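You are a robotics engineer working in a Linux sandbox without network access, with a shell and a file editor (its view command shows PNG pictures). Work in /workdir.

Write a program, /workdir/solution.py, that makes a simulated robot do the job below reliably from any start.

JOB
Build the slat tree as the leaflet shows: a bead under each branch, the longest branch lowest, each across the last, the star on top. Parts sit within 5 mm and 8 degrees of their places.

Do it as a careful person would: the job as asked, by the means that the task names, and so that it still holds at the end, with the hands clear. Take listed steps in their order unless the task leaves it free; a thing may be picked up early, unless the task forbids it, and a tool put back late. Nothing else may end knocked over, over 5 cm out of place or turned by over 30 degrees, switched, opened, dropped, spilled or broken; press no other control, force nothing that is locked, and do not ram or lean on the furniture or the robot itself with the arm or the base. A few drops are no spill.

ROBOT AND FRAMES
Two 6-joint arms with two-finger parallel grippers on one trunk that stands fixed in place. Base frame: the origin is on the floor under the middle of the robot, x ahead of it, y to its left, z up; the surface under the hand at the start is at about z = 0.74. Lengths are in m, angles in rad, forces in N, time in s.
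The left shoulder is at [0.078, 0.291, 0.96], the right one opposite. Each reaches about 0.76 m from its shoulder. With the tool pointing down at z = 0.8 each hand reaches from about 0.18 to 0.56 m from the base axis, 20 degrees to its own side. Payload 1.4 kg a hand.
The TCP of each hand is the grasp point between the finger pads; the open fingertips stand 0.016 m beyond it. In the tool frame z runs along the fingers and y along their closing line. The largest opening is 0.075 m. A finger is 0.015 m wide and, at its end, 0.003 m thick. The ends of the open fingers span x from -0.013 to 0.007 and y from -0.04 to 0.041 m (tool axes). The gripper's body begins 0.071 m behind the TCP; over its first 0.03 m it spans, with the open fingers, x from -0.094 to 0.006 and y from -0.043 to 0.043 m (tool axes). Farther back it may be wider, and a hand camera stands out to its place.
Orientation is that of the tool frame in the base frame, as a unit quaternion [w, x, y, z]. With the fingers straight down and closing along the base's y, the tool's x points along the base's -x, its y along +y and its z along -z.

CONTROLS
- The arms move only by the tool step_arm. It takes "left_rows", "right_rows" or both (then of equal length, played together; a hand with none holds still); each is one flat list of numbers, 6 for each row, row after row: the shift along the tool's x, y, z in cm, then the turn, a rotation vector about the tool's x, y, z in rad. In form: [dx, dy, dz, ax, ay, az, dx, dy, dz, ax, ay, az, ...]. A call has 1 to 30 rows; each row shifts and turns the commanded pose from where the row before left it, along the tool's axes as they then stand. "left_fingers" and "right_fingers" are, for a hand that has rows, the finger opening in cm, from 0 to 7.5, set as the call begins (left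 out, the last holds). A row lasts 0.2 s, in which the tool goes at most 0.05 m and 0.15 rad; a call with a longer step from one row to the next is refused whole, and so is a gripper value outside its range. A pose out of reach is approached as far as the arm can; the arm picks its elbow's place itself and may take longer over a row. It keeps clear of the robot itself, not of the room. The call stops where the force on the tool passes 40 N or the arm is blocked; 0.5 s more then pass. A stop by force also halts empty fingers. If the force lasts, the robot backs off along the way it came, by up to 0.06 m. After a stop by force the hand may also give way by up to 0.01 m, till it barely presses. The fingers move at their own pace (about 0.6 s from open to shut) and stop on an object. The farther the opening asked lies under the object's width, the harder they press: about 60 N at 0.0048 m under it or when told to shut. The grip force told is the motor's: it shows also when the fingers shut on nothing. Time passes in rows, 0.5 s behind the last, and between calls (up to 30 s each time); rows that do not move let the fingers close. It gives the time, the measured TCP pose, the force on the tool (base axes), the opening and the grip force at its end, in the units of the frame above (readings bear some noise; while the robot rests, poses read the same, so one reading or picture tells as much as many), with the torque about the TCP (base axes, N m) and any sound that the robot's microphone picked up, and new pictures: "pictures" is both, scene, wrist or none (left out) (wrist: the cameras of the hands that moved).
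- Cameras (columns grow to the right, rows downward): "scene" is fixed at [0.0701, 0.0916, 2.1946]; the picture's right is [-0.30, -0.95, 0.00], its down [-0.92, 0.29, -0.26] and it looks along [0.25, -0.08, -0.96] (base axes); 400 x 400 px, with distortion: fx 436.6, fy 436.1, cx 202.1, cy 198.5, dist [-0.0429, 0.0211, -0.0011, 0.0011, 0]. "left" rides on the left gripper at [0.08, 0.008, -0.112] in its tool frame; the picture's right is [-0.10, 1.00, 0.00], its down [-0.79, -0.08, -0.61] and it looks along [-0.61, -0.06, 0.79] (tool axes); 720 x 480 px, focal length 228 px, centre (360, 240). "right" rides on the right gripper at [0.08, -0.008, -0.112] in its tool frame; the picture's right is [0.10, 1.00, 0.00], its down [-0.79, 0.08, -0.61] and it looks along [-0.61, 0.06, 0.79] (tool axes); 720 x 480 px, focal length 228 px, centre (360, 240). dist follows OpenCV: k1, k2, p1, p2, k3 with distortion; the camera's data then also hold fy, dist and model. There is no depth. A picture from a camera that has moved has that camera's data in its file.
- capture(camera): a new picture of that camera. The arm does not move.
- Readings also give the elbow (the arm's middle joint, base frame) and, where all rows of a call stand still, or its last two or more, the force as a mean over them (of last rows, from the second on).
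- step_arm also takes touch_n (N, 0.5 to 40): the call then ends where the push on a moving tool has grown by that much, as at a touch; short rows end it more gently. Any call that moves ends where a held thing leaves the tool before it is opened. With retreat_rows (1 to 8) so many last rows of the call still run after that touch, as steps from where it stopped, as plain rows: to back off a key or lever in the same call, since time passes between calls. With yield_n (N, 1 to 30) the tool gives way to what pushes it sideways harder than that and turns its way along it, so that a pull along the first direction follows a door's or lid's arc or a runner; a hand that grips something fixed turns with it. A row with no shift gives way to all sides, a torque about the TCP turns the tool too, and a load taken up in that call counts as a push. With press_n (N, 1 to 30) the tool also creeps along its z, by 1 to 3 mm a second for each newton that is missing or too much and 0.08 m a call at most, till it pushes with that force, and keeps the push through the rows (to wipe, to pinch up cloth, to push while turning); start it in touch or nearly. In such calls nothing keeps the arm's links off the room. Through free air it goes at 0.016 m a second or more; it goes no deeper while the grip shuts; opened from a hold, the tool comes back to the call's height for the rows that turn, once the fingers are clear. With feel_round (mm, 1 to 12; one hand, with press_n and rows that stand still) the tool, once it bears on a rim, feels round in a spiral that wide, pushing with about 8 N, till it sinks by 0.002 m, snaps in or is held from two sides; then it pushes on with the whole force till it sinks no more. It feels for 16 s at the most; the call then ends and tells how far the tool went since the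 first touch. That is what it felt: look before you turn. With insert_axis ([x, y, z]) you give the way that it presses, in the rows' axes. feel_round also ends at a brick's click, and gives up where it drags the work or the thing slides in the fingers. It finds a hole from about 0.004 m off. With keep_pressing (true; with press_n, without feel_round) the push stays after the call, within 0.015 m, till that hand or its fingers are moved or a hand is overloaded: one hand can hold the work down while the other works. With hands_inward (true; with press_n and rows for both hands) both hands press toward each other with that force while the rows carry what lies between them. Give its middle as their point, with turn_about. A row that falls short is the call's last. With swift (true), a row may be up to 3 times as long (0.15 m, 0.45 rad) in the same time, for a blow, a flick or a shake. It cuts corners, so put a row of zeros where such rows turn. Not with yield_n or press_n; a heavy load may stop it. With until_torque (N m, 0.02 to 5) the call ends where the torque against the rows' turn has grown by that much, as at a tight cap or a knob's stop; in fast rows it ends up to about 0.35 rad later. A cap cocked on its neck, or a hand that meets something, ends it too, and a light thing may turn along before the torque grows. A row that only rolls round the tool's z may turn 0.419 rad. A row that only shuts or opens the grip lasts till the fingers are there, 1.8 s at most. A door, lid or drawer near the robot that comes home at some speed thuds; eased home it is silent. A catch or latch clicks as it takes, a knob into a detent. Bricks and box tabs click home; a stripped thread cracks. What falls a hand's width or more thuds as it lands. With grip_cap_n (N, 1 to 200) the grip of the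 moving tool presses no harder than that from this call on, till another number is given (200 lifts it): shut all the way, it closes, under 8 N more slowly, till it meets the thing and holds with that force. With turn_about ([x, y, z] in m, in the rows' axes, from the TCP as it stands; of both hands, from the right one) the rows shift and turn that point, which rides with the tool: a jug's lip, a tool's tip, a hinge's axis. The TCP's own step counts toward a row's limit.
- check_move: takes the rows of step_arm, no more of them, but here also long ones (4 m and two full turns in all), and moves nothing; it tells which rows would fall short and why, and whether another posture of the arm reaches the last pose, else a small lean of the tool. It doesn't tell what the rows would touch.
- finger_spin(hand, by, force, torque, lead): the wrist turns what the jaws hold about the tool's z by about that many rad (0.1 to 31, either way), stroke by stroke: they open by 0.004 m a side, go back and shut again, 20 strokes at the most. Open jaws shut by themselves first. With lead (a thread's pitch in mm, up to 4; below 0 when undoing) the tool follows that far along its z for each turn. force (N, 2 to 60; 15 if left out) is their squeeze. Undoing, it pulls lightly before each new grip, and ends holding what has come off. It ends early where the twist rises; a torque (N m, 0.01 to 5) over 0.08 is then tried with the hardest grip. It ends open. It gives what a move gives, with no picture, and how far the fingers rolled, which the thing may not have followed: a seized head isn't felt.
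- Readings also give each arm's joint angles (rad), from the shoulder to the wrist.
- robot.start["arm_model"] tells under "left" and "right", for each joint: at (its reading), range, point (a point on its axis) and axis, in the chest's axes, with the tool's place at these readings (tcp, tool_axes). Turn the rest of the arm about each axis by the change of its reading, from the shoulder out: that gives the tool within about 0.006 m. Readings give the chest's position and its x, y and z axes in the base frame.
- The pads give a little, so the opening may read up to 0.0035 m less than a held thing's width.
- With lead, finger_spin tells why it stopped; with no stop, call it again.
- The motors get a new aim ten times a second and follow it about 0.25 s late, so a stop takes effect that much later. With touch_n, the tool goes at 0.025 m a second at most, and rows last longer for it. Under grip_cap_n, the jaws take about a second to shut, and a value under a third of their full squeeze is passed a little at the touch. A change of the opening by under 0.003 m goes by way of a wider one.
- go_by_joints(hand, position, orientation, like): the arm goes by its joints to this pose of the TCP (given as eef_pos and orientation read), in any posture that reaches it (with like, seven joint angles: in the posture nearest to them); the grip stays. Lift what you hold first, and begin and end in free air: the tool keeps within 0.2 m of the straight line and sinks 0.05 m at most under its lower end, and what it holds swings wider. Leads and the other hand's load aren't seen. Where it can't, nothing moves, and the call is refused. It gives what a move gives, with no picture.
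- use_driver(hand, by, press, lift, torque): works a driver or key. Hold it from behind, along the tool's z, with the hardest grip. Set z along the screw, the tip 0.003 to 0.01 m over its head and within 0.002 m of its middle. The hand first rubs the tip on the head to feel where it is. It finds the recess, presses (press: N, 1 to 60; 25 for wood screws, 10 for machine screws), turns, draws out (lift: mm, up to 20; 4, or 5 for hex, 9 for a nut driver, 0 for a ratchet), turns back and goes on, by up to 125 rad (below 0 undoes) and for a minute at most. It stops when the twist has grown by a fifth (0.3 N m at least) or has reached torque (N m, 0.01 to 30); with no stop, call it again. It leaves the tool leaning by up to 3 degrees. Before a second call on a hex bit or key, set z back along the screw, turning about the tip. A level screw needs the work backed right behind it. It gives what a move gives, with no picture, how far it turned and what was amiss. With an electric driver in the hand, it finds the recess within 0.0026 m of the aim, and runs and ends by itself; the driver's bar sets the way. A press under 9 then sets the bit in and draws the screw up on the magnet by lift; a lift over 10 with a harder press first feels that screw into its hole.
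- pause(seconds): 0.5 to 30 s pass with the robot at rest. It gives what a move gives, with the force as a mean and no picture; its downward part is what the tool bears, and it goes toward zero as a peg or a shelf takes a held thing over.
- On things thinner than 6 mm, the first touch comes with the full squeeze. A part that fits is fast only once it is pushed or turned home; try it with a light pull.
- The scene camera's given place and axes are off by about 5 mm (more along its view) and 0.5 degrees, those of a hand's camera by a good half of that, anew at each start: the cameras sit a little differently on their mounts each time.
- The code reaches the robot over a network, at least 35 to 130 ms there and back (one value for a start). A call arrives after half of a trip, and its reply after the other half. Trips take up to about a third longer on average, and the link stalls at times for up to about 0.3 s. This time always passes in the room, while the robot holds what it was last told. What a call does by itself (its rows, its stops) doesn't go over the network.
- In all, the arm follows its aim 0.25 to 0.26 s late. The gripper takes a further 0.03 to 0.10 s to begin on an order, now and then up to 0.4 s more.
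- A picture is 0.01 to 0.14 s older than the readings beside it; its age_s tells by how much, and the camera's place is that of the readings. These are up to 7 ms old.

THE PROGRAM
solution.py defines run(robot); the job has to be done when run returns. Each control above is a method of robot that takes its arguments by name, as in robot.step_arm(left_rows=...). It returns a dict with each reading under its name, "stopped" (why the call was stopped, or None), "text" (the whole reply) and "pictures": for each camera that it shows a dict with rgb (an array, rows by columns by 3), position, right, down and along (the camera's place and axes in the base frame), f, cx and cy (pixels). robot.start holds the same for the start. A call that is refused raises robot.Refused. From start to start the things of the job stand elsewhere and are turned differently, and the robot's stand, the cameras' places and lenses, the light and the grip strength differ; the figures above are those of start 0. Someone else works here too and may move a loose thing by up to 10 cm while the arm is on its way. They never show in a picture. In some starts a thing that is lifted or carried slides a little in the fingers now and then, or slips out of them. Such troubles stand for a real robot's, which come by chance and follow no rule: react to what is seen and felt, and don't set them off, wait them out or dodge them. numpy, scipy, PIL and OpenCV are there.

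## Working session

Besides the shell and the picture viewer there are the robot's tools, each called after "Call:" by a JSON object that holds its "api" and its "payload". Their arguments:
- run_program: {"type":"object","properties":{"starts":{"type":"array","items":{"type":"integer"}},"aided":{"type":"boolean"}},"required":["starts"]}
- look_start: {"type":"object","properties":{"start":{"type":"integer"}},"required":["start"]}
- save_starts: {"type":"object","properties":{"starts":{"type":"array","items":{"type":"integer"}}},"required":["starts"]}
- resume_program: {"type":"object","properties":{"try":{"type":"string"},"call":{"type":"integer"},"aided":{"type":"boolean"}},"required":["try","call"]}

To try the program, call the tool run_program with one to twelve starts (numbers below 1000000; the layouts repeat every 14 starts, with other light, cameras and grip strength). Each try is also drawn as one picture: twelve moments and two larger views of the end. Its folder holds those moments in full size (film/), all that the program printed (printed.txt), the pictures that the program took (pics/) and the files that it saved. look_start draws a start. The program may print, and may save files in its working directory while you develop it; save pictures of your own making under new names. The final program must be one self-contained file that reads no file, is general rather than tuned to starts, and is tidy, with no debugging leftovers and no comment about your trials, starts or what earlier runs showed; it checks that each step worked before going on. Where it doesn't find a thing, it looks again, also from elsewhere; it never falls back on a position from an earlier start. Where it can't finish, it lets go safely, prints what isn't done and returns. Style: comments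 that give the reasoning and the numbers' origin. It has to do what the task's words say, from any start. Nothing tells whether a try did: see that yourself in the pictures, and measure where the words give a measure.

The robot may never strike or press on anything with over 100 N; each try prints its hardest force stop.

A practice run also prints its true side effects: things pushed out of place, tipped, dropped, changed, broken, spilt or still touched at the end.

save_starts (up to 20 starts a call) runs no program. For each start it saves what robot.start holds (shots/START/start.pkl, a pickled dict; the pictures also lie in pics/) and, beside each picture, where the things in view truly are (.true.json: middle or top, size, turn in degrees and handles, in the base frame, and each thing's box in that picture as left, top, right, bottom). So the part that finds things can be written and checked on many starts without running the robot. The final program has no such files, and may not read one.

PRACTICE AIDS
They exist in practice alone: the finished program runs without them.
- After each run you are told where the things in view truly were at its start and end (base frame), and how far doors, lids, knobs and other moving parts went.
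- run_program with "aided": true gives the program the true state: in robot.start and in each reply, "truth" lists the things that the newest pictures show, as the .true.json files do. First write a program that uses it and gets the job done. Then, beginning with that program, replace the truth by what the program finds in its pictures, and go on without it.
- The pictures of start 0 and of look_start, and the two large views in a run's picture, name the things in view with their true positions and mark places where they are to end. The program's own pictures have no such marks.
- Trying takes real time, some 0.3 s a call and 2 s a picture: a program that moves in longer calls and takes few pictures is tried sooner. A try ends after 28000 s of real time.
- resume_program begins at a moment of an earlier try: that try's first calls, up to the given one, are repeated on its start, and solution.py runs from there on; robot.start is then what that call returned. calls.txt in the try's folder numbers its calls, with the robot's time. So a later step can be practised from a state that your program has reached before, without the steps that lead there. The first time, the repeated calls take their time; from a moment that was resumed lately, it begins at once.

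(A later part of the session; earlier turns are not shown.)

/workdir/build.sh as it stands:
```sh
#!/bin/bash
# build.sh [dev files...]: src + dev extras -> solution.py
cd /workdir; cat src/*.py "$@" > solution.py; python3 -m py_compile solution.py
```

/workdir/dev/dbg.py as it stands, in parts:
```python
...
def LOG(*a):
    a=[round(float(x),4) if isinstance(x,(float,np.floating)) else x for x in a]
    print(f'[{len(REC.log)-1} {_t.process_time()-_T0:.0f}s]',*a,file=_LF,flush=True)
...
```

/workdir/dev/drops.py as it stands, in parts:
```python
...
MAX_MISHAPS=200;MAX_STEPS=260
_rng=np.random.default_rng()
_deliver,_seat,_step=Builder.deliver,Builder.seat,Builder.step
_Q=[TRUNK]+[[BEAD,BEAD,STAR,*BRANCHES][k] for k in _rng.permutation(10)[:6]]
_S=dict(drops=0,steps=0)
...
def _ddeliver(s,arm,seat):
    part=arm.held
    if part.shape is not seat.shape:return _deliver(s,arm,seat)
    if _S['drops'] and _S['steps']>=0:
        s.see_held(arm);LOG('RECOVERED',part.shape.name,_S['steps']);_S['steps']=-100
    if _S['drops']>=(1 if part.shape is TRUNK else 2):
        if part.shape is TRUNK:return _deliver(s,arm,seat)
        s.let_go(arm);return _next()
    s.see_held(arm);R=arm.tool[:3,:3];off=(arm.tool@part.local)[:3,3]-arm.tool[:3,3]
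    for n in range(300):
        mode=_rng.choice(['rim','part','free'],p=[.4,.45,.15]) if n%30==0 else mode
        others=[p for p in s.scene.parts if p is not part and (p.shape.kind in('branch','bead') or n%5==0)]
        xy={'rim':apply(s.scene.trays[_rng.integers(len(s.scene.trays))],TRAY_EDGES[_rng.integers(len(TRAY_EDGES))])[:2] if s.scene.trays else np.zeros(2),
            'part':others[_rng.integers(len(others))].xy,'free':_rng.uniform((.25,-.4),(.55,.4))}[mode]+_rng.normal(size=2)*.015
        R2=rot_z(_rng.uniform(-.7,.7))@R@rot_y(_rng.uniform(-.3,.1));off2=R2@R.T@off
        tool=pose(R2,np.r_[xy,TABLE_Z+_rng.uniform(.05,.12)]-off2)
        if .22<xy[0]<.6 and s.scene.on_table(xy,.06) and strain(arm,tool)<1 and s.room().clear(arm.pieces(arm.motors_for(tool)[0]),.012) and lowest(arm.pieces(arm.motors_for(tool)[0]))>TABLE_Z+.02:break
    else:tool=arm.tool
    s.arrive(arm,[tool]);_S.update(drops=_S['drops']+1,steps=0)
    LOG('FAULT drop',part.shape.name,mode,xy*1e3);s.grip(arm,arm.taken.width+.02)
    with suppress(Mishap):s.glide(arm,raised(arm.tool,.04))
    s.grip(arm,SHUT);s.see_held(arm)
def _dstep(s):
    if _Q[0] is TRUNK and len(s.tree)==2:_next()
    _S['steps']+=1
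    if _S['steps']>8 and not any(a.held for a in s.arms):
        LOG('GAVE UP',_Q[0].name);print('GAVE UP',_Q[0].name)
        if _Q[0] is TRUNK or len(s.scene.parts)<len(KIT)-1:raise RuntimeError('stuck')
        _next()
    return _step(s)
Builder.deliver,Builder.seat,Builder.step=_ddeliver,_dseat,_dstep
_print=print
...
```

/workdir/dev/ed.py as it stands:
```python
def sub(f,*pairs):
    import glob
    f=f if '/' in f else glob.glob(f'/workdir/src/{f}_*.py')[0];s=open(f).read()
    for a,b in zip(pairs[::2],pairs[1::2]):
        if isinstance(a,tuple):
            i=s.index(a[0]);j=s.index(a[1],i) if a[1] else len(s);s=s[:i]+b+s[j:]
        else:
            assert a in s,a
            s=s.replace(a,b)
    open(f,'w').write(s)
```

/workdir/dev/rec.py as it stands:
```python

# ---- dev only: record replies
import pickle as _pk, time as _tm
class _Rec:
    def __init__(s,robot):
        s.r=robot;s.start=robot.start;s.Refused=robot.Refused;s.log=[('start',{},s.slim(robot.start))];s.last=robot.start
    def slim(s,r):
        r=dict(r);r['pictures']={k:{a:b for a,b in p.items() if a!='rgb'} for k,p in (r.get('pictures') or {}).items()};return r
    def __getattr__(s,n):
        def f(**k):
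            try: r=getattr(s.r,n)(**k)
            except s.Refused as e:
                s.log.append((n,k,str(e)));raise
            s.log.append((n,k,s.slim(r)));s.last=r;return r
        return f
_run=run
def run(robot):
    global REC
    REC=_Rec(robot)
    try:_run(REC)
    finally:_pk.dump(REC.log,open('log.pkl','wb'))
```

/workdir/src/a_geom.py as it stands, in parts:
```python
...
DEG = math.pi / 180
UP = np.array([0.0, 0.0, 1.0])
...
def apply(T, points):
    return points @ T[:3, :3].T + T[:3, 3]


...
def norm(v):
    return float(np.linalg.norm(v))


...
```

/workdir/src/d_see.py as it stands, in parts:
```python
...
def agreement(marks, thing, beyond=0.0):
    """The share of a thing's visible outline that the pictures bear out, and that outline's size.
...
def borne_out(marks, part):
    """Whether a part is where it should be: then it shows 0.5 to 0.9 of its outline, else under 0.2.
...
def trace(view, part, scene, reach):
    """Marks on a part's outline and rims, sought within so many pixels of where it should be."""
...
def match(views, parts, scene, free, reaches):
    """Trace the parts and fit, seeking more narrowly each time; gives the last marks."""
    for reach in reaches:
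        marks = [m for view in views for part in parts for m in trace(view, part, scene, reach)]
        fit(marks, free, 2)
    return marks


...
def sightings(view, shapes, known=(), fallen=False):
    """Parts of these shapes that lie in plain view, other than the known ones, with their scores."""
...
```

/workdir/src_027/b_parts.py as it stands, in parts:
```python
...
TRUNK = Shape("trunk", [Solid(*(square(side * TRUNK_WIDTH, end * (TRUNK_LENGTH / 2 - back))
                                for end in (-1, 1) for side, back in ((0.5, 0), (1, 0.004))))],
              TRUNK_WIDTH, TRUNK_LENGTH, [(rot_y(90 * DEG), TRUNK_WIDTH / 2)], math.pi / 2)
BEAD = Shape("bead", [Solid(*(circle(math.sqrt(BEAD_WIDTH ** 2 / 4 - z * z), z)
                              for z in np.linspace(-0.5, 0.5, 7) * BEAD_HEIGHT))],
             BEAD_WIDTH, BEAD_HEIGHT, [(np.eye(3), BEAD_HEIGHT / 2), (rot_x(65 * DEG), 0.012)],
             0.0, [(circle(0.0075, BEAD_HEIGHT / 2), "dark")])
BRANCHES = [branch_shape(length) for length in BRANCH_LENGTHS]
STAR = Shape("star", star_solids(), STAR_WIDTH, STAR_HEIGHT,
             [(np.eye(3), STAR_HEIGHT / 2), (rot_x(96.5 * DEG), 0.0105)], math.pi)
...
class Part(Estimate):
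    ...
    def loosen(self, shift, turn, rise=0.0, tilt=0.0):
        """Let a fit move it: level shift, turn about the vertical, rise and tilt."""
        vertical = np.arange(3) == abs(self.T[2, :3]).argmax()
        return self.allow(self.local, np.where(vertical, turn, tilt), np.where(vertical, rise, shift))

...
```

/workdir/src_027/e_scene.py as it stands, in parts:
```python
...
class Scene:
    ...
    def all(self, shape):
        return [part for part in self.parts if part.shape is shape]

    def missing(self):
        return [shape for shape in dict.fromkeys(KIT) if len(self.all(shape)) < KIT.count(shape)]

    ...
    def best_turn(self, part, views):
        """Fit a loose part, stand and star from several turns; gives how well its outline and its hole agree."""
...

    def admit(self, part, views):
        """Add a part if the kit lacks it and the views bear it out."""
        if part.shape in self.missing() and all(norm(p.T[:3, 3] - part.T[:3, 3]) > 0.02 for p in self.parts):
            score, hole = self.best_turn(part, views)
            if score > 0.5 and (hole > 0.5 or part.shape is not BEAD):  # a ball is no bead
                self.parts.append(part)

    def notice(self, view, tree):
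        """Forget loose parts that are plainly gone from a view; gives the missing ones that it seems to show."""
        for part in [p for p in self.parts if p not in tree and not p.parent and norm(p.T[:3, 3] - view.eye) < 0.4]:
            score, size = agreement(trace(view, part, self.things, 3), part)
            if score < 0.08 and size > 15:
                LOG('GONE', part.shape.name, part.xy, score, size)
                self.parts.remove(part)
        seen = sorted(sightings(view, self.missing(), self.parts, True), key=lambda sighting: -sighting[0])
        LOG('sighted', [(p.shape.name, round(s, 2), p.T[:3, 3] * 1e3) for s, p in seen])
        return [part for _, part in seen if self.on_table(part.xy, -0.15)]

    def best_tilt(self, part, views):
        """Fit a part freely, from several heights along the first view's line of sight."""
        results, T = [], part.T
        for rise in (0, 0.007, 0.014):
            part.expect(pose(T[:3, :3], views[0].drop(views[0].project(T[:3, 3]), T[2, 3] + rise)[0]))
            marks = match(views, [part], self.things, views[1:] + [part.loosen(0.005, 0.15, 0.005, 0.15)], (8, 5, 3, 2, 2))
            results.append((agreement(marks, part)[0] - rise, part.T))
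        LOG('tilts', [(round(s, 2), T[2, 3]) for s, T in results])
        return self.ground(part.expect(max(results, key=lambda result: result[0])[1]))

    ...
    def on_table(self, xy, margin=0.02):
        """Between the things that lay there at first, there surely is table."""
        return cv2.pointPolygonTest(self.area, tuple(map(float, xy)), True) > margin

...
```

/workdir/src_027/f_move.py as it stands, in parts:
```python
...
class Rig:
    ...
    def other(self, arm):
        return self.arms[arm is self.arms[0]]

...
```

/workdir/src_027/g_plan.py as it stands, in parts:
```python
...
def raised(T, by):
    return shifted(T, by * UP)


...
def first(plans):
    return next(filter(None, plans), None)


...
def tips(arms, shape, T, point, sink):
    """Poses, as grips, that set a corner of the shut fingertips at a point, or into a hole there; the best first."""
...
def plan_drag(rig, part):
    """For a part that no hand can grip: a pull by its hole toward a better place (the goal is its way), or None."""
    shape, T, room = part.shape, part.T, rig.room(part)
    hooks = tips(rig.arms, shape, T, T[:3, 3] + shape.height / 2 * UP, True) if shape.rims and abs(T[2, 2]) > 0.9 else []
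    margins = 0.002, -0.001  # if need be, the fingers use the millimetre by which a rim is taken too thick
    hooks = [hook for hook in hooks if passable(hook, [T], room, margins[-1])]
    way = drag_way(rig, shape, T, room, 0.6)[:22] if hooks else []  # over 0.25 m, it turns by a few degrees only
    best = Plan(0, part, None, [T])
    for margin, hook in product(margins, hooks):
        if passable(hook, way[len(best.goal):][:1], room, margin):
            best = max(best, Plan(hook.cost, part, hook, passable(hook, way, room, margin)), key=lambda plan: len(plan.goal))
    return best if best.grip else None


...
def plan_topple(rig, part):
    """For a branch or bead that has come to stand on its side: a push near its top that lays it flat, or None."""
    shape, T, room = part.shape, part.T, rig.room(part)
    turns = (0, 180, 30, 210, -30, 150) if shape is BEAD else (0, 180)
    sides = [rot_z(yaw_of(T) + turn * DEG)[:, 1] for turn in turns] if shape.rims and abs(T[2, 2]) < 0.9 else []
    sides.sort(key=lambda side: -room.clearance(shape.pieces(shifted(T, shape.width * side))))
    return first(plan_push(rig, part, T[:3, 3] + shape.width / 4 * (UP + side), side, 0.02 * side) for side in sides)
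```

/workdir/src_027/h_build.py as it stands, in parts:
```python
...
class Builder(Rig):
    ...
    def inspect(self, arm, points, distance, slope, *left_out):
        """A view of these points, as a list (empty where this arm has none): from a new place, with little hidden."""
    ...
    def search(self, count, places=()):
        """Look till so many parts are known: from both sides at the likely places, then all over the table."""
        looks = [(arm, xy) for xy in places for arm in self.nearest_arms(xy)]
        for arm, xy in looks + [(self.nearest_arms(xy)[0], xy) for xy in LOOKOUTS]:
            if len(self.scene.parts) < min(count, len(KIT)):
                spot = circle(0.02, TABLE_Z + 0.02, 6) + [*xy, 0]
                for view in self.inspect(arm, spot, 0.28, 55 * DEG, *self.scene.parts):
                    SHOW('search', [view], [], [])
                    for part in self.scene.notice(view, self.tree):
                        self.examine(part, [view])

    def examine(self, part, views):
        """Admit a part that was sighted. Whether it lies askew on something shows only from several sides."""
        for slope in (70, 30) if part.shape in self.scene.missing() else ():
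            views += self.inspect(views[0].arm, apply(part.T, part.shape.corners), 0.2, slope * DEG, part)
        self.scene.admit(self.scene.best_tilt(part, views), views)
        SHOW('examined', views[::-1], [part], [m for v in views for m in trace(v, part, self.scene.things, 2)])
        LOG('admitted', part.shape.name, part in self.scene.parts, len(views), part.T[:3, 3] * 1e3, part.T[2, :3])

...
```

View /workdir/v1.png

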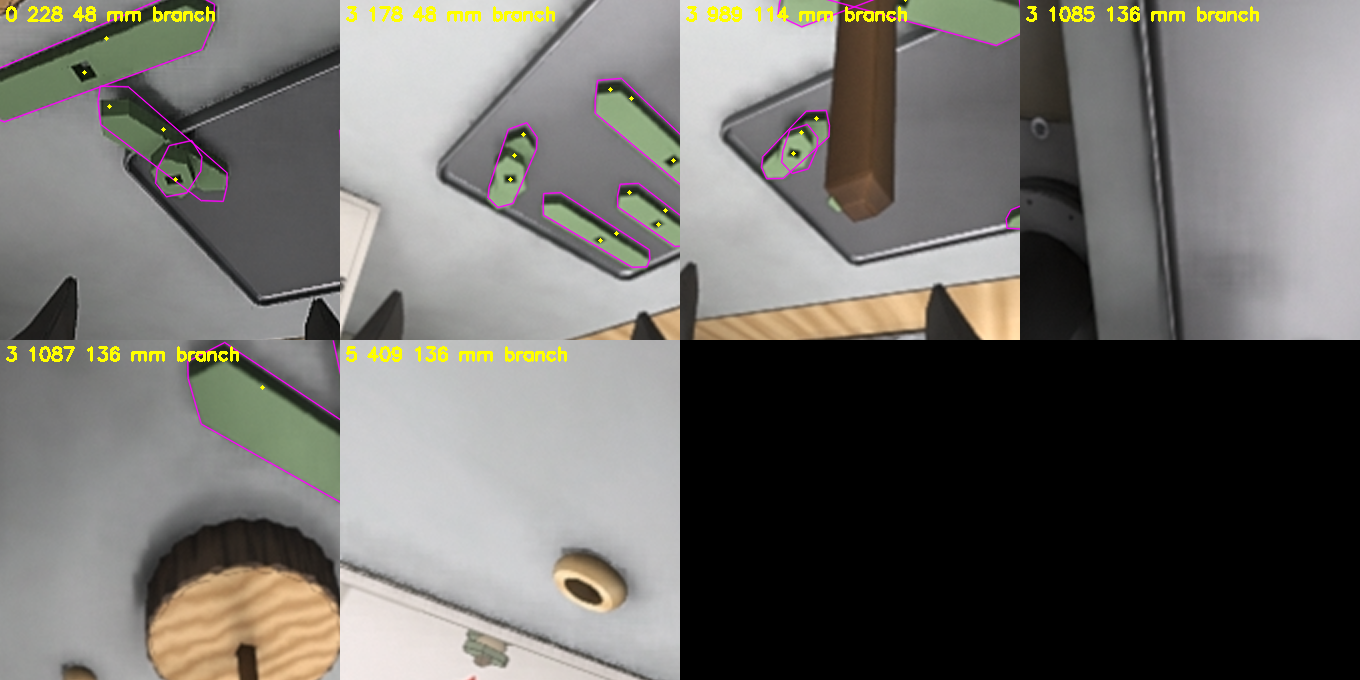

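```bash
cd /workdir; cat > dev/e14.py <<'EOF'
from ed import sub
sub('e',('    def admit(self','    def best_tilt'),'''    def admit(self, part, views):
        """Add a part if the kit lacks it, the views bear it out and it is no known one."""
        if part.shape in self.missing():
            score, hole = self.best_turn(part, views)
            new = all(norm(p.T[:3, 3] - part.T[:3, 3]) > 0.01 for p in self.parts)
            if new and score > 0.5 and (hole > 0.5 or part.shape is not BEAD):  # a ball is no bead
                self.parts.append(part)

    def notice(self, view, tree):
        """Follow or forget loose parts that a view shows to have moved; gives the missing ones that it seems to show."""
        for part in [p for p in self.parts if p not in tree and not p.parent and norm(p.T[:3, 3] - view.eye) < 0.4]:
            score, size = agreement(trace(view, part, self.things, 3), part)
            if score < 0.25 and size > 15:
                marks = match([view], [part], self.things, [part.loosen(0.005, 0.15)], (8, 4, 2, 2))
                LOG('MOVED', part.shape.name, part.xy, score, size, agreement(marks, part)[0], borne_out(marks, part))
                if not borne_out(marks, part):
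                    self.parts.remove(part)
        seen = sorted(sightings(view, self.missing(), self.parts, True), key=lambda sighting: -sighting[0])
        LOG('sighted', [(p.shape.name, round(float(s), 2), p.T[:3, 3] * 1e3) for s, p in seen])
        return [part for _, part in seen if self.on_table(part.xy, -0.15)]

''',"LOG('tilts', [(round(s, 2), T[2, 3]) for s, T in results])","LOG('tilts', np.array([(s, T[2, 3] * 1e3) for s, T in results]).ravel())")
sub('h',('''                        self.examine(part, [view])''',"        self.scene.admit(self.scene.best_tilt"),'''                        if part.shape in self.scene.missing():
                            self.examine(part, [view])

    def examine(self, part, views):
        """Admit a part that was sighted. Whether it lies askew on something shows only from several sides."""
        arms, points = (views[0].arm, self.other(views[0].arm)), apply(raised(part.T, 0.01), part.shape.corners)
        for slope in (65 * DEG, 35 * DEG):
            views += first(self.inspect(arm, points, 0.2, slope, *self.scene.parts) for arm in arms) or []
''')
sub('g',('''    """For a part that no hand can grip: a pull''',"    margins = 0.002"),'''    """For a part that no hand can grip: a pull toward a better place (the goal is its way), or None.

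    The fingertips hook into its hole; where none points up, their friction on its top has to do.
    """
    shape, T, room, upright = part.shape, part.T, rig.room(part), abs(part.T[2, 2]) > 0.7
    top = T[:3, 3] + (shape.height if upright else shape.width) / 2 * UP
    hooks = tips(rig.arms, shape, T, top, upright) if shape.rims or not upright else []
''',"if shape.rims and abs(T[2, 2]) < 0.9 else []","if shape.rims and abs(T[2, 2]) < 0.7 else []")
sub('/workdir/dev/drops.py','_rng=np.random.default_rng()','_rng=np.random.default_rng(int(_t.time()))',
 '_Q=[TRUNK]+[[BEAD,BEAD,STAR,*BRANCHES][k] for k in _rng.permutation(10)[:6]]','_Q=[TRUNK,STAR,BRANCHES[0],BRANCHES[_rng.integers(1,4)]]',
 "if _S['drops']>=(1 if part.shape is TRUNK else 2):","if _S['drops']>=(2 if part.shape is TRUNK else 3 if part.shape is STAR else 2):",
 "p=[.4,.45,.15])","p=[.2,.8,0] if part.shape.kind=='branch' else [.7,.2,.1])",
 "    return _step(s)\n","""    try:return _step(s)
    except Mishap as m:
        if 'to be seen' in str(m):_S['steps']+=3
        raise
""")
EOF
cd dev; python3 e14.py; cd ..; ./build.sh dev/dbg.py dev/drops.py dev/rec.py; rm -rf src_028; cp -r src src_028
```

```text
(no output)
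```

Call:
{"api": "run_program", "payload": {"starts": [2,4,7,10,13], "aided": true}}

```text
start 2: the program ran to its end; ended at 269 s after 115 calls; force stops 0; side effects: none; picture: runs/028_start2/film.png
truly, at the start (base frame, m): log slice stand middle [0.432, -0.081, 0.758], turned -90.0 degrees; square tree trunk middle [0.345, -0.3, 0.749], turned -90.0 degrees; tree bead middle [0.241, -0.133, 0.748], turned -87.0 degrees; tree branch middle [0.274, 0.243, 0.75], turned 105.0 degrees; tree bead middle [0.339, -0.486, 0.752], turned 179.0 degrees; tree branch middle [0.457, 0.275, 0.75], turned -90.0 degrees; tree bead middle [0.191, -0.148, 0.748], turned 115.0 degrees; tree branch middle [0.176, 0.201, 0.746], turned -91.0 degrees; tree bead middle [0.304, -0.621, 0.748], turned 56.0 degrees; tree branch middle [0.401, 0.295, 0.75], turned -90.0 degrees; tree bead middle [0.158, -0.482, 0.748], turned 158.0 degrees; tree branch middle [0.428, 0.15, 0.75], turned 5.0 degrees; tree bead middle [0.227, -0.218, 0.748], turned 61.0 degrees; tree branch middle [0.223, 0.414, 0.746], turned -145.0 degrees; tree bead middle [0.299, -0.367, 0.752], turned -1.0 degrees; tree branch middle [0.262, 0.019, 0.746], turned -134.0 degrees
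truly, at the end (base frame, m): log slice stand middle [0.432, -0.081, 0.758], turned -90.0 degrees; square tree trunk middle [0.307, -0.467, 0.749], turned 109.0 degrees; tree bead middle [0.241, -0.133, 0.748], turned -87.0 degrees; tree branch middle [0.274, 0.243, 0.75], turned 105.0 degrees; tree bead middle [0.339, -0.486, 0.752], turned 179.0 degrees; tree branch middle [0.457, 0.275, 0.75], turned -90.0 degrees; tree bead middle [0.304, -0.621, 0.748], turned 56.0 degrees; tree branch middle [0.401, 0.295, 0.75], turned -90.0 degrees; tree bead middle [0.158, -0.482, 0.748], turned 158.0 degrees; tree branch middle [0.428, 0.15, 0.75], turned 5.0 degrees; tree bead middle [0.227, -0.218, 0.748], turned 61.0 degrees; tree branch middle [0.223, 0.414, 0.746], turned -145.0 degrees; tree bead middle [0.299, -0.367, 0.752], turned -1.0 degrees; tree branch middle [0.262, 0.019, 0.746], turned -134.0 degrees; tree top star middle [0.608, -0.356, 0.771], turned 38.0 degrees; tree bead tray middle [0.345, -0.395, 0.747], turned -90.0 degrees
GAVE UP trunk
Giving up: RuntimeError('stuck')
Not mounted: trunk, bead, 180 mm branch, bead, 158 mm branch, bead, 136 mm branch, bead, 114 mm branch, bead, 92 mm branch, bead, 70 mm branch, bead, 48 mm branch, star

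start 4: the program ran to its end; ended at 1076 s after 510 calls; force stops 0; side effects: none; picture: runs/028_start4/film.png
truly, at the start (base frame, m): log slice stand middle [0.44, -0.012, 0.758], turned 144.0 degrees; square tree trunk middle [0.408, -0.308, 0.749], turned -90.0 degrees; tree bead middle [0.476, -0.142, 0.748], turned -21.0 degrees; tree branch middle [0.653, 0.283, 0.746], turned 100.0 degrees; tree bead middle [0.252, -0.593, 0.748], turned -157.0 degrees; tree branch middle [0.507, 0.275, 0.75], turned -90.0 degrees; tree bead middle [0.286, -0.153, 0.748], turned -156.0 degrees; tree branch middle [0.291, 0.254, 0.75], turned -84.0 degrees; tree bead middle [0.568, -0.042, 0.748], turned 45.0 degrees; tree branch middle [0.412, 0.296, 0.75], turned -73.0 degrees; tree bead middle [0.225, -0.236, 0.748], turned -56.0 degrees; tree branch middle [0.451, 0.163, 0.75], turned -90.0 degrees; tree bead middle [0.454, -0.392, 0.752], turned 0.0 degrees; tree branch middle [0.385, 0.166, 0.75], turned 76.0 degrees; tree bead middle [0.285, -0.048, 0.748], turned -168.0 degrees; tree branch middle [0.357, 0.43, 0.746], turned -51.0 degrees
truly, at the end (base frame, m): log slice stand middle [0.44, -0.012, 0.758], turned 144.0 degrees; square tree trunk middle [0.441, -0.012, 0.866], turned 144.0 degrees; tree bead middle [0.476, -0.142, 0.748], turned -21.0 degrees; tree branch middle [0.253, -0.017, 0.746], turned 67.0 degrees; tree bead middle [0.252, -0.593, 0.748], turned -157.0 degrees; tree branch middle [0.508, 0.273, 0.75], turned -90.0 degrees; tree bead middle [0.286, -0.152, 0.748], turned -156.0 degrees; tree branch middle [0.291, 0.253, 0.75], turned -84.0 degrees; tree bead middle [0.568, -0.042, 0.748], turned 45.0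 degrees; tree branch middle [0.487, 0.294, 0.76], turned -13.0 degrees; tree bead middle [0.225, -0.238, 0.748], turned -49.0 degrees; tree branch middle [0.45, 0.161, 0.75], turned -90.0 degrees; tree bead middle [0.454, -0.392, 0.752], turned 0.0 degrees; tree branch middle [0.385, 0.165, 0.75], turned 76.0 degrees; tree bead middle [0.285, -0.048, 0.748], turned -168.0 degrees; tree branch middle [0.357, 0.43, 0.746], turned -51.0 degrees
GAVE UP star
Giving up: RuntimeError('drops done')
Not mounted: bead, 180 mm branch, bead, 158 mm branch, bead, 136 mm branch, bead, 114 mm branch, bead, 92 mm branch, bead, 70 mm branch, bead, 48 mm branch, star

start 7: the program ran to its end; ended at 1020 s after 498 calls; force stops 0; side effects: none; picture: runs/028_start7/film.png
truly, at the start (base frame, m): log slice stand middle [0.355, 0.065, 0.758], turned 12.0 degrees; square tree trunk middle [0.445, -0.25, 0.749], turned -90.0 degrees; tree bead middle [0.691, -0.275, 0.748], turned -174.0 degrees; tree branch middle [0.397, 0.246, 0.75], turned 47.0 degrees; tree bead middle [0.301, -0.546, 0.748], turned 84.0 degrees; tree branch middle [0.555, 0.259, 0.75], turned 84.0 degrees; tree bead middle [0.405, -0.132, 0.748], turned 177.0 degrees; tree branch middle [0.536, 0.075, 0.746], turned -110.0 degrees; tree bead middle [0.597, -0.09, 0.748], turned 176.0 degrees; tree branch middle [0.497, 0.364, 0.75], turned -92.0 degrees; tree bead middle [0.269, -0.425, 0.748], turned 156.0 degrees; tree branch middle [0.493, 0.232, 0.75], turned -92.0 degrees; tree bead middle [0.266, -0.335, 0.748], turned 35.0 degrees; tree branch middle [0.369, 0.372, 0.75], turned -25.0 degrees; tree bead middle [0.322, -0.115, 0.748], turned 166.0 degrees; tree branch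 middle [0.75, 0.253, 0.746], turned 26.0 degrees
truly, at the end (base frame, m): log slice stand middle [0.355, 0.065, 0.758], turned 12.0 degrees; square tree trunk middle [0.355, 0.065, 0.866], turned -78.0 degrees; tree bead middle [0.691, -0.275, 0.748], turned -174.0 degrees; tree branch middle [0.441, -0.032, 0.746], turned -85.0 degrees; tree bead middle [0.301, -0.546, 0.748], turned 84.0 degrees; tree branch middle [0.555, 0.259, 0.75], turned 84.0 degrees; tree bead middle [0.405, -0.132, 0.748], turned 177.0 degrees; tree branch middle [0.529, 0.106, 0.753], turned -91.0 degrees; tree bead middle [0.597, -0.09, 0.748], turned 176.0 degrees; tree branch middle [0.497, 0.364, 0.75], turned -92.0 degrees; tree bead middle [0.269, -0.425, 0.748], turned 156.0 degrees; tree branch middle [0.493, 0.232, 0.75], turned -92.0 degrees; tree bead middle [0.266, -0.335, 0.748], turned 35.0 degrees; tree branch middle [0.37, 0.372, 0.75], turned -25.0 degrees; tree bead middle [0.322, -0.115, 0.748], turned 166.0 degrees; tree branch middle [0.75, 0.253, 0.746], turned 26.0 degrees
GAVE UP star
Giving up: RuntimeError('drops done')
Not mounted: bead, 180 mm branch, bead, 158 mm branch, bead, 136 mm branch, bead, 114 mm branch, bead, 92 mm branch, bead, 70 mm branch, bead, 48 mm branch, star

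start 10: the program ran to its end; ended at 1006 s after 470 calls; force stops 0; side effects: none; picture: runs/028_start10/film.png
truly, at the start (base frame, m): log slice stand middle [0.44, 0.027, 0.758], turned -2.0 degrees; square tree trunk middle [0.545, -0.2, 0.749], turned -90.0 degrees; tree bead middle [0.457, -0.083, 0.748], turned 96.0 degrees; tree branch middle [0.56, 0.4, 0.75], turned -89.0 degrees; tree bead middle [0.515, -0.089, 0.748], turned -15.0 degrees; tree branch middle [0.368, 0.356, 0.746], turned -86.0 degrees; tree bead middle [0.492, -0.291, 0.752], turned 19.0 degrees; tree branch middle [0.462, 0.385, 0.75], turned 51.0 degrees; tree bead middle [0.601, -0.327, 0.752], turned 179.0 degrees; tree branch middle [0.647, 0.465, 0.75], turned 171.0 degrees; tree bead middle [0.365, -0.271, 0.748], turned -164.0 degrees; tree branch middle [0.655, 0.127, 0.746], turned -61.0 degrees; tree bead middle [0.502, -0.398, 0.752], turned 167.0 degrees; tree branch middle [0.572, 0.167, 0.746], turned -2.0 degrees; tree bead middle [0.629, -0.278, 0.752], turned 101.0 degrees; tree branch middle [0.455, 0.144, 0.746], turned -177.0 degrees
truly, at the end (base frame, m): log slice stand middle [0.442, 0.027, 0.758], turned -2.0 degrees; square tree trunk middle [0.442, 0.028, 0.866], turned 179.0 degrees; tree bead middle [0.444, -0.077, 0.748], turned 108.0 degrees; tree branch middle [0.521, 0.433, 0.756], turned -108.0 degrees; tree bead middle [0.516, -0.089, 0.748], turned -16.0 degrees; tree branch middle [0.366, 0.356, 0.746], turned -88.0 degrees; tree bead middle [0.492, -0.291, 0.752], turned 19.0 degrees; tree branch middle [0.596, 0.316, 0.75], turned 1.0 degrees; tree bead middle [0.601, -0.327, 0.752], turned 179.0 degrees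; tree branch middle [0.502, 0.457, 0.765], turned 154.0 degrees; tree bead middle [0.365, -0.271, 0.748], turned -164.0 degrees; tree branch middle [0.655, 0.127, 0.746], turned -61.0 degrees; tree bead middle [0.502, -0.398, 0.752], turned 167.0 degrees; tree branch middle [0.548, 0.422, 0.75], turned -88.0 degrees; tree bead middle [0.629, -0.278, 0.752], turned 101.0 degrees; tree branch middle [0.486, -0.233, 0.75], turned -165.0 degrees
Giving up: RuntimeError('drops done')
Not mounted: bead, 180 mm branch, bead, 158 mm branch, bead, 136 mm branch, bead, 114 mm branch, bead, 92 mm branch, bead, 70 mm branch, bead, 48 mm branch, star

start 13: the program ran to its end; ended at 1214 s after 572 calls; force stops 0; side effects: none; picture: runs/028_start13/film.png
truly, at the start (base frame, m): log slice stand middle [0.464, 0.013, 0.758], turned -90.0 degrees; square tree trunk middle [0.445, -0.15, 0.749], turned -90.0 degrees; tree bead middle [0.557, -0.352, 0.752], turned 67.0 degrees; tree branch middle [0.405, 0.418, 0.75], turned 96.0 degrees; tree bead middle [0.333, 0.003, 0.748], turned 17.0 degrees; tree branch middle [0.551, 0.442, 0.75], turned -90.0 degrees; tree bead middle [0.282, 0.013, 0.748], turned -101.0 degrees; tree branch middle [0.328, 0.35, 0.75], turned -90.0 degrees; tree bead middle [0.619, 0.022, 0.748], turned -50.0 degrees; tree branch middle [0.359, 0.12, 0.746], turned -2.0 degrees; tree bead middle [0.397, -0.347, 0.752], turned 44.0 degrees; tree branch middle [0.607, 0.104, 0.746], turned 160.0 degrees; tree bead middle [0.397, -0.435, 0.748], turned -127.0 degrees; tree branch middle [0.391, 0.559, 0.746], turned -154.0 degrees; tree bead middle [0.541, -0.247, 0.752], turned 125.0 degrees; tree branch middle [0.741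, 0.381, 0.746], turned 21.0 degrees
truly, at the end (base frame, m): log slice stand middle [0.464, 0.013, 0.758], turned -90.0 degrees; square tree trunk middle [0.464, 0.013, 0.866], turned 91.0 degrees; tree bead middle [0.297, 0.171, 0.748], turned 80.0 degrees; tree branch middle [0.464, -0.308, 0.75], turned -9.0 degrees; tree bead middle [0.333, 0.003, 0.748], turned 17.0 degrees; tree branch middle [0.541, 0.423, 0.75], turned -93.0 degrees; tree bead middle [0.282, 0.013, 0.748], turned -101.0 degrees; tree branch middle [0.411, 0.453, 0.75], turned 0.0 degrees; tree bead middle [0.619, 0.022, 0.748], turned -50.0 degrees; tree branch middle [0.359, 0.121, 0.746], turned -2.0 degrees; tree bead middle [0.492, -0.238, 0.752], turned 9.0 degrees; tree branch middle [0.607, 0.104, 0.746], turned 160.0 degrees; tree bead middle [0.359, -0.079, 0.748], turned 101.0 degrees; tree branch middle [0.391, 0.559, 0.746], turned -154.0 degrees; tree bead middle [0.383, 0.07, 0.748], turned -170.0 degrees; tree branch middle [0.741, 0.381, 0.746], turned 21.0 degrees
GAVE UP star
Giving up: RuntimeError('drops done')
Not mounted: bead, 180 mm branch, bead, 158 mm branch, bead, 136 mm branch, bead, 114 mm branch, bead, 92 mm branch, bead, 70 mm branch, bead, 48 mm branch, star
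```

```bash
cd /workdir; cat > dev/ds.sh <<'EOF'
for d in /workdir/runs/$1_start*; do echo -n "== $d"; grep -E "FAULT|RECOVERED|GAVE UP|MISHAP|\] (push|clear)" $d/log.txt | sed -E 's/ [0-9]+s\]/]/; s/MISHAP //; s/ mm branch//; s/FAULT drop/DROP/' | grep -v "slipped out" | tr '\n' ';' | sed 's/DROP/\nDROP/g' | cut -c1-420; echo; done
EOF
bash dev/ds.sh 028
```

```text
== /workdir/runs/028_start10[38] 
DROP trunk rim [ 417.7 -202.4];[57] RECOVERED trunk 2;[59] 
DROP trunk rim [ 442.11 -161.3 ];[84] RECOVERED trunk 2;[114] 
DROP star rim [ 472.77 -162.85];[142] RECOVERED star 2;[144] 
DROP star part [ 484.22 -108.78];[155] push star left;[176] push star left;[198] push star left;[234] RECOVERED star 5;[236] 
DROP star rim [ 420.39 -186.97];[265] RECOVERED star 2;[282] 
DROP 180 rim [410.57 325.51];[293] clear 136;[314] clear 48;[336] clear 70;[358] push 180 left;[381] RECOVERED 180 9;[383] 
DROP 180 part [549.04 423.15];[404] RECOVERED 180 2;[420] 
DROP 114 rim [423.22 261.64];[440] RECOVERED 114 2;[442] 
DROP 114 part [505.87 454.99];[462] RECOVERED 114 2;

== /workdir/runs/028_start13[40] 
DROP trunk rim [431.52 -69.73];[58] RECOVERED trunk 2;[60] 
DROP trunk rim [ 505.24 -112.18];[77] RECOVERED trunk 2;[87] the trunk is no longer where it was;[98] the trunk is no longer where it was;[145] 
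DROP star part [ 399.09 -354.57];[156] clear bead;[179] the star is no longer where it was;[196] RECOVERED star 5;[198] 
DROP star rim [ 410.17 -376.96];[228] clear bead;[250] clear bead;[291] clear bead;[337] no hand gets at the star;[381] no star is to be seen;[381] GAVE UP star;[422] 
DROP 180 rim [463.19 256.08];[442] RECOVERED 180 2;[446] 
DROP 180 part [ 488.02 -216.55];[476] RECOVERED 180 2;[495] 
DROP 136 part [570.69 413.17];[506] push 136 left;[538] RECOVERED 136 3;[541] 
DROP 136 part [354.55 150.61];[561] RECOVERED 136 2;

== /workdir/runs/028_start2[45] 
DROP trunk part [ 317.09 -494.  ];[79] no trunk is to be seen;[113] no trunk is to be seen;[113] GAVE UP trunk;

== /workdir/runs/028_start4[34] the trunk is no longer where it was;[48] the trunk is no longer where it was;[63] 
DROP trunk part [ 275.94 -157.46];[109] no trunk is to be seen;[145] RECOVERED trunk 6;[149] 
DROP trunk rim [ 304.23 -269.98];[167] RECOVERED trunk 2;[193] 
DROP star rim [ 403.36 -507.3 ];[211] RECOVERED star 2;[213] 
DROP star rim [ 530.64 -407.62];[224] push star right;[240] push star right;[257] push star right;[274] push star right;[291] push star right;[308] push star right;[348] push star right;[364] push star right;[374] GAVE UP star;[382] push 180 left;[406] 
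DROP 180 part [516.15 279.55];[425] RECOVERED 180 2;[427] 
DROP 180 part [464.61 152.52];[445] RECOVERED 180 2;[463] 
DROP 114 rim [402.45 140.68];[482] RECOVERED 114 2;[484] 
DROP 114 part [497.45 299.63];[503] RECOVERED 114 2;

== /workdir/runs/028_start7[38] 
DROP trunk free [ 412.41 -285.57];[52] the trunk is no longer where it was;[75] RECOVERED trunk 3;[77] 
DROP trunk part [ 323.4  -122.82];[100] RECOVERED trunk 2;[124] 
DROP star rim [ 351.31 -462.71];[146] RECOVERED star 2;[149] 
DROP star rim [ 597.53 -328.76];[166] RECOVERED star 2;[168] 
DROP star rim [ 418.19 -208.37];[179] push star right;[202] push star right;[220] push star right;[237] push star right;[252] push star right;[274] push star right;[292] push star right;[310] push star right;[322] GAVE UP star;[346] 
DROP 180 part [503.56 202.77];[368] RECOVERED 180 2;[371] 
DROP 180 part [536.67  82.02];[382] push 180 left;[410] RECOVERED 180 3;[425] 
DROP 136 rim [ 319.29 -218.87];[442] RECOVERED 136 2;[444] 
DROP 136 part [529.42  98.86];[491] RECOVERED 136 2;
```

```bash
cd /workdir; cat > dev/lg.sh <<'EOF'
awk -v a=$2 -v b=$3 '{n=substr($1,2)+0; if(n>=a&&n<=b)print}' /workdir/runs/$1/log.txt | grep -v -E "sighted \[\]|search $|settle|tilts|in hand|width" | cut -c1-200; echo
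EOF
f(){ bash dev/lg.sh "$@"; }; f 028_start4 30 146; f 028_start13 78 110; f 028_start2 45 113; f 028_start7 38 70;  f 027_start1 60 75; f 027_start5 60 75
```

```text
[30 17s] stand stand 0.00/0 d[ 1.8 -2.3  0. ] tilt 0.0/0 yaw 144.4/144 z0.758
[30 17s] take trunk right -15.0 0.9603
[34 18s] before trunk 0.00/249 d[29.2  9.4  0.4] tilt 90.0/90 yaw 179.6/-91 z0.749
[34 18s] MISHAP the trunk is no longer where it was
[39 18s] sighted [('trunk', 0.93, array([ 378.93, -320.58,  748.4 ]))]
[44 18s] examined trunk 0.85/511 d[-0.6 -0.5  2.8] tilt 90.0/90 yaw -1.0/-91 z0.749
[44 18s] admitted trunk True 3 [ 378.43 -318.54  751.79] [-1. -0.  0.]
[44 18s] take trunk right -28.0 0.8089
[48 19s] before trunk 0.93/224 d[ 1.5 -0.3  2.8] tilt 90.0/90 yaw -1.0/-91 z0.749
[48 19s] MISHAP the trunk is no longer where it was
[51 19s] sighted [('trunk', 0.91, array([ 380.15, -319.05,  747.89]))]
[55 19s] examined trunk 0.90/532 d[ 1.  -1.  -0.4] tilt 90.0/90 yaw 179.1/-91 z0.749
[55 19s] admitted trunk True 3 [ 379.99 -319.01  748.61] [-1.  0.  0.]
[55 19s] take trunk right -28.0 0.809
[58 19s] before trunk 0.94/227 d[-0.  -0.2 -0.4] tilt 90.0/90 yaw 179.1/-91 z0.749
[62 19s] held trunk 0.00/0 d[0.3 0.5 0.3] tilt 89.7/90 yaw 20.2/-91 z0.788
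[63 19s] FAULT drop trunk part [ 275.94 -157.46]
[67 19s] MISHAP the trunk has slipped out
[70 20s] MOVED bead [ 0.23 -0.24] 0.1864 68 0.4043 True
[70 20s] sighted [('trunk', 0.77, array([ 294.54, -206.12,  746.87]))]
[74 20s] examined trunk 0.86/490 d[7.4 1.2 0.1] tilt 90.0/90 yaw 13.0/-77 z0.745
[74 20s] admitted trunk False 3 [ 282.37 -209.79  745.13] [-1. -0.  0.]
[76 20s] sighted [('trunk', 0.68, array([ 310.82, -201.06,  746.87]))]
[81 21s] examined trunk 0.62/546 d[22.5 12.1  8.1] tilt 90.0/90 yaw 12.0/-77 z0.745
[81 21s] admitted trunk False 3 [ 297.55 -198.89  753.08] [-1. -0.  0.]
[97 23s] MOVED bead [ 0.23 -0.24] 0.2064 46 0.9444 True
[109 23s] MISHAP no trunk is to be seen
[133 26s] sighted [('trunk', 0.96, array([ 275.46, -210.54,  745.97]))]
[137 26s] examined trunk 0.96/504 d[0.2 0.6 0.2] tilt 90.0/90 yaw 12.9/-77 z0.745
[137 26s] admitted trunk True 3 [ 275.18 -210.38  745.2 ] [-1. -0.  0.]
[137 26s] take trunk right -40.0 0.5087
[140 26s] before trunk 0.94/201 d[0.8 0.9 0.2] tilt 90.0/90 yaw 12.9/-77 z0.745
[145 26s] held trunk 0.00/0 d[2.2 1.2 0. ] tilt 89.9/90 yaw 146.8/-77 z0.779
[145 26s] RECOVERED trunk 6
[146 26s] held trunk 0.00/0 d[2.2 1.2 0.1] tilt 90.0/90 yaw 115.5/-77 z0.779

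[78 20s] held trunk 0.00/0 d[ 0.1 -0.3  0.4] tilt 89.5/91 yaw 177.6/66 z0.796
[78 20s] put trunk 0.9026
[81 20s] held trunk 0.00/0 d[ 0.5 -0.7  0. ] tilt 89.4/91 yaw 159.0/27 z0.787
[84 20s] take trunk right -40.0 0.4267
[87 20s] before trunk 0.14/204 d[-6.2 -5.8  0. ] tilt 90.0/90 yaw 117.4/27 z0.749
[87 20s] MISHAP the trunk is no longer where it was
[90 21s] MOVED bead [ 0.4  -0.35] 0.1781 76 0.9254 True
[90 21s] MOVED bead [ 0.56 -0.35] 0.231 59 0.9174 True
[90 21s] sighted [('trunk', 1.0, array([ 439.74, -249.74,  746.94]))]
[94 21s] examined trunk 0.98/617 d[ 0.4  0.2 -0. ] tilt 90.0/90 yaw 117.4/27 z0.749
[94 21s] admitted trunk True 3 [ 438.36 -249.78  748.97] [-1.  0.  0.]
[94 21s] take trunk right -40.0 0.6461
[98 21s] before trunk 0.00/184 d[54.4  9.2 -0. ] tilt 90.0/90 yaw 117.4/27 z0.749
[98 21s] MISHAP the trunk is no longer where it was
[101 21s] sighted [('trunk', 0.96, array([ 384.12, -259.22,  748.39]))]
[105 22s] examined trunk 0.95/607 d[-0.  -0.6  0.3] tilt 90.0/90 yaw 117.2/27 z0.749
[105 22s] admitted trunk True 3 [ 383.97 -259.64  749.28] [-1. -0.  0.]
[105 22s] take trunk right -28.0 0.6418
[109 22s] before trunk 0.93/226 d[-0.5  0.   0.3] tilt 90.0/90 yaw 117.2/27 z0.749

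[45 16s] FAULT drop trunk part [ 317.09 -494.  ]
[49 16s] MISHAP the trunk has slipped out
[79 19s] MISHAP no trunk is to be seen
[113 22s] MISHAP no trunk is to be seen
[113 22s] GAVE UP trunk
[113 22s] Traceback (most recent call last):

[38 18s] FAULT drop trunk free [ 412.41 -285.57]
[42 18s] MISHAP the trunk has slipped out
[45 18s] sighted [('trunk', 0.98, array([ 415.95, -282.91,  746.26]))]
[49 18s] examined trunk 0.97/563 d[1.4 0.4 0.3] tilt 90.0/90 yaw 32.0/-58 z0.749
[49 18s] admitted trunk True 3 [ 415.37 -283.63  749.31] [-1. -0.  0.]
[49 18s] take trunk right -15.0 1.0147
[52 18s] before trunk 0.00/255 d[-41.6  81.4   0.3] tilt 90.0/90 yaw 32.0/-58 z0.749
[52 18s] MISHAP the trunk is no longer where it was
[58 19s] sighted [('trunk', 0.97, array([ 461.44, -367.78,  748.74]))]
[63 19s] examined trunk 0.94/446 d[ 1.1 -0.   2.6] tilt 90.0/90 yaw 31.9/-58 z0.749
[63 19s] admitted trunk True 3 [ 458.12 -365.01  751.59] [-1. -0.  0.]
[63 19s] take trunk right -15.0 1.0676
[67 19s] before trunk 0.93/256 d[1.9 1.1 2.4] tilt 90.0/90 yaw 31.9/-58 z0.749

[60 26s] held trunk 0.00/0 d[0.3 2.2 1. ] tilt 87.7/88 yaw -48.1/-64 z0.787
[64 27s] take trunk right 15.0 1.9186
[67 27s] before trunk 0.85/197 d[ 0.5  0.8 -5.9] tilt 90.0/87 yaw 143.9/0 z0.755
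[67 27s] MISHAP the trunk is no longer where it was
[70 27s] sighted [('trunk', np.float64(0.93), array([ 551.  , -218.92,  750.87]))]
[74 28s] examined trunk 0.94/611 d[-0.5  1.   0.4] tilt 87.1/87 yaw -35.1/0 z0.755
[74 28s] admitted trunk True 3 [ 546.51 -219.    755.41] [-1.   -0.   -0.05]
[74 29s] take trunk right 42.0 1.7436

[60 22s] held trunk 0.00/0 d[ 1.3 -0.5 -0.2] tilt 87.3/87 yaw -20.9/-112 z0.789
[64 23s] take trunk right 47.0 1.5513
[67 23s] before trunk 0.00/0 d[ 1.4  1.8 -6. ] tilt 90.0/87 yaw 159.0/-111 z0.755
[67 23s] MISHAP the trunk is no longer where it was
```

```bash
cd /workdir; f(){ bash dev/lg.sh "$@"; }; f 028_start4 213 292;  f 028_start7 168 240; f 028_start10 144 225;  f 028_start13 198 252
```

```text
[213 31s] FAULT drop star rim [ 530.64 -407.62]
[217 31s] MISHAP the star has slipped out
[220 31s] sighted [('star', 0.77, array([ 529.33, -399.3 ,  750.09]))]
[224 32s] examined star 0.84/241 d[ 1.3  0.9 -1.2] tilt 83.5/97 yaw 40.2/-140 z0.755
[224 32s] admitted star True 3 [ 527.33 -398.07  753.83] [-0.    0.99 -0.11]
[224 33s] push star right
[227 33s] before star 0.77/77 d[ 2.4 -1.  -0.6] tilt 83.5/97 yaw 39.9/-140 z0.755
[231 33s] tip down [ 3.38 -0.32  2.75] [-3.   0.6  4.3]
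[232 33s] pulled [-1.07  0.16 -1.62] [ 6.  -0.1 -4.2] goal [ 508.98 -413.55  753.83] 40.1606
[236 34s] sighted [('star', 0.66, array([ 530.29, -398.16,  750.9 ]))]
[240 35s] examined star 0.78/233 d[ 0.8  0.7 -1.3] tilt 84.0/97 yaw 40.6/-140 z0.755
[240 35s] admitted star True 3 [ 527.84 -398.28  753.74] [-0.04  0.99 -0.1 ]
[240 36s] push star right
[244 36s] before star 0.68/76 d[ 2.1 -0.7 -1.2] tilt 84.0/97 yaw 39.9/-140 z0.755
[247 36s] tip down [ 2.44 -0.75  2.99] [-6.   0.3  4.8]
[248 36s] pulled [-2.58  0.23 -2.01] [ 5.3 -0.2 -4.4] goal [ 509.63 -413.91  753.74] 40.6444
[253 36s] sighted [('star', 0.7, array([ 533.  , -397.83,  749.25]))]
[257 37s] examined star 0.80/242 d[ 1.5  1.  -0.9] tilt 83.5/97 yaw 40.2/-140 z0.755
[257 37s] admitted star True 3 [ 529.5  -399.04  754.09] [ 0.    0.99 -0.11]
[257 38s] push star right
[261 38s] before star 0.77/90 d[ 3.4  1.5 -0.9] tilt 83.5/97 yaw 41.0/-140 z0.755
[265 38s] tip down [ 2.18 -1.52  3.45] [-1.1  0.9  5.3]
[266 38s] pulled [ 1.52 -0.14  0.51] [ 4.8 -1.3 -3.9] goal [ 511.16 -414.52  754.09] 40.1597
[270 38s] sighted [('star', 0.79, array([ 531.66, -396.89,  749.97]))]
[274 39s] examined star 0.80/204 d[ 1.8  2.2 -1.1] tilt 84.0/97 yaw 39.8/-141 z0.755
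[274 39s] admitted star True 3 [ 529.82 -399.78  753.93] [-0.04  0.99 -0.1 ]
[274 40s] push star right
[278 41s] before star 0.80/91 d[ 4.1  1.7 -1.2] tilt 84.0/97 yaw 39.5/-141 z0.755
[281 41s] tip down [ 1.97 -0.15  3.07] [-4.3  1.1  4. ]
[282 41s] pulled [-0.66  1.1  -0.6 ] [ 6.  -1.  -5.3] goal [ 511.37 -415.14  753.93] 39.7697
[286 41s] sighted [('star', 0.72, array([ 531.57, -402.58,  751.9 ]))]
[291 42s] examined star 0.77/238 d[ 0.9  0.5 -1. ] tilt 84.0/97 yaw 39.7/-141 z0.755
[291 42s] admitted star True 3 [ 529.91 -402.52  754.04] [-0.04  0.99 -0.1 ]
[291 43s] push star right

[168 27s] FAULT drop star rim [ 418.19 -208.37]
[172 27s] MISHAP the star has slipped out
[175 27s] sighted [('star', 0.69, array([ 446.44, -173.91,  749.51]))]
[179 28s] examined star 0.74/247
[179 28s] admitted star True 3 [ 445.93 -174.65  750.66] [-0.    0.99 -0.11]
[179 30s] push star right
[183 30s] before star 0.84/89
[187 30s] tip down [4.28 1.75 3.95] [-0.5  0.   4.9]
[188 30s] pulled [-1.65 -0.62  0.76] [-3.7 -4.   2.3] goal [ 458.35 -154.11  750.66] 58.8219
[197 31s] sighted [('star', 0.61, array([ 445.98, -180.04,  748.49]))]
[202 31s] examined star 0.68/180
[202 31s] admitted star True 3 [ 445.78 -176.56  751.52] [ 0.    0.99 -0.11]
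[202 33s] push star right
[207 34s] before star 0.79/89
[210 34s] tip down [6.98 3.32 3.32] [-2.  -1.2  6.1]
[211 34s] pulled [0.55 0.36 0.3 ] [-3.4 -5.1  3.1] goal [ 457.8  -155.79  751.52] 59.9694
[215 34s] sighted [('star', 0.62, array([ 447.11, -175.2 ,  749.14]))]
[220 35s] examined star 0.75/251
[220 35s] admitted star True 3 [ 446.47 -175.81  750.58] [ 0.    0.99 -0.11]
[220 36s] push star right
[224 36s] before star 0.80/88
[227 36s] tip down [5.46 0.48 3.32] [ 1.3 -0.6  4.2]
[228 36s] pulled [ 0.62 -0.02 -0.39] [-3.7 -4.6  3. ] goal [ 458.8  -155.22  750.58] 59.0916
[233 37s] sighted [('star', 0.73, array([ 447.58, -177.84,  748.52]))]
[237 38s] examined star 0.79/230
[237 38s] admitted star True 3 [ 446.7  -176.53  750.68] [ 0.    0.99 -0.11]
[237 39s] push star right

[144 26s] FAULT drop star part [ 484.22 -108.78]
[148 26s] MISHAP the star has slipped out
[151 26s] MOVED 92 mm branch [0.66 0.13] 0.214 118 0.9043 True
[151 26s] MOVED bead [ 0.45 -0.08] 0.2346 55 0.5244 True
[151 26s] sighted [('star', 0.72, array([472.07, -97.32, 745.84]))]
[155 27s] examined star 0.76/224
[155 27s] admitted star True 3 [471.65 -96.45 749.79] [ 0.    0.99 -0.11]
[155 29s] push star left
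[160 29s] before star 0.75/52
[162 29s] tip down [ 1.84 -2.08  3.11] [ 1.  -0.8  4.4]
[163 29s] pulled [0.34 0.49 0.74] [-4.6  7.   3.1] goal [ 475.29 -123.03  749.79] -18.7691
[168 31s] MOVED bead [ 0.45 -0.08] 0.2261 37 0.717 True
[171 31s] sighted [('star', 0.62, array([471.9 , -96.52, 749.56]))]
[176 32s] examined star 0.73/138
[176 32s] admitted star True 3 [473.48 -97.85 747.8 ] [-0.05  0.99 -0.1 ]
[176 33s] push star left
[179 33s] before star 0.67/72
[181 33s] tip down [ 2.72 -2.01  2.59] [-4.   5.   4.1]
[182 33s] pulled [ 1.13 -0.21  0.29] [-4.3  7.2  3.8] goal [ 465.08 -120.34  747.8 ] -20.492
[192 34s] sighted [('star', 0.66, array([468.8 , -97.77, 751.79]))]
[198 36s] examined star 0.65/156
[198 36s] admitted star True 3 [470.57 -98.07 750.33] [-0.    0.99 -0.11]
[198 37s] push star left
[203 37s] before star 0.82/51
[209 37s] tip down [ 1.56 -0.67  3.14] [-0.5 -0.1  2.6]
[210 37s] pulled [ 0.53 -0.18  0.42] [-5.4  7.   2.2] goal [ 463.07 -120.87  750.33] -18.1952
[220 39s] sighted [('star', 0.61, array([ 470.71, -100.34,  750.3 ]))]

[198 31s] FAULT drop star rim [ 410.17 -376.96]
[202 31s] MISHAP the star has slipped out
[205 31s] sighted [('star', 0.58, array([ 416.35, -367.04,  750.19]))]
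[209 32s] examined star 0.49/278
[209 32s] admitted star False 3 [ 411.79 -375.68  759.19] [-0.02  0.99 -0.11]
[211 32s] sighted [('star', 0.72, array([ 431.95, -363.07,  750.54]))]
[215 33s] examined star 0.48/236
[215 33s] admitted star False 3 [ 411.93 -376.52  761.35] [-0.02  0.99 -0.11]
[224 34s] sighted [('star', 0.72, array([ 417.58, -367.84,  752.07]))]
[228 35s] examined star 0.50/231
[228 35s] admitted star True 3 [ 412.99 -373.22  760.08] [ 0.01  0.99 -0.11]
[228 36s] clear bead
[231 36s] before bead 0.89/68 d[ 0.4 -0.6 -0.4] tilt 0.0/0 yaw 126.6/-127 z0.748
[235 36s] held bead 0.00/0 d[ 0.7 -0.  -0.1] tilt 0.6/0 yaw 141.6/-127 z0.789
[235 36s] put bead 0.9439
[238 37s] held bead 0.00/0 d[-0.2  0.4 -0.1] tilt 0.4/0 yaw 10.3/101 z0.79
[246 37s] MOVED bead [ 0.49 -0.23] 0.1997 46 0.8889 True
[246 37s] sighted [('star', 0.7, array([ 413.22, -377.58,  754.12]))]
[250 38s] examined star 0.72/191
[250 38s] admitted star True 3 [ 413.35 -374.7   758.35] [-0.    0.99 -0.11]
[250 39s] clear bead
```

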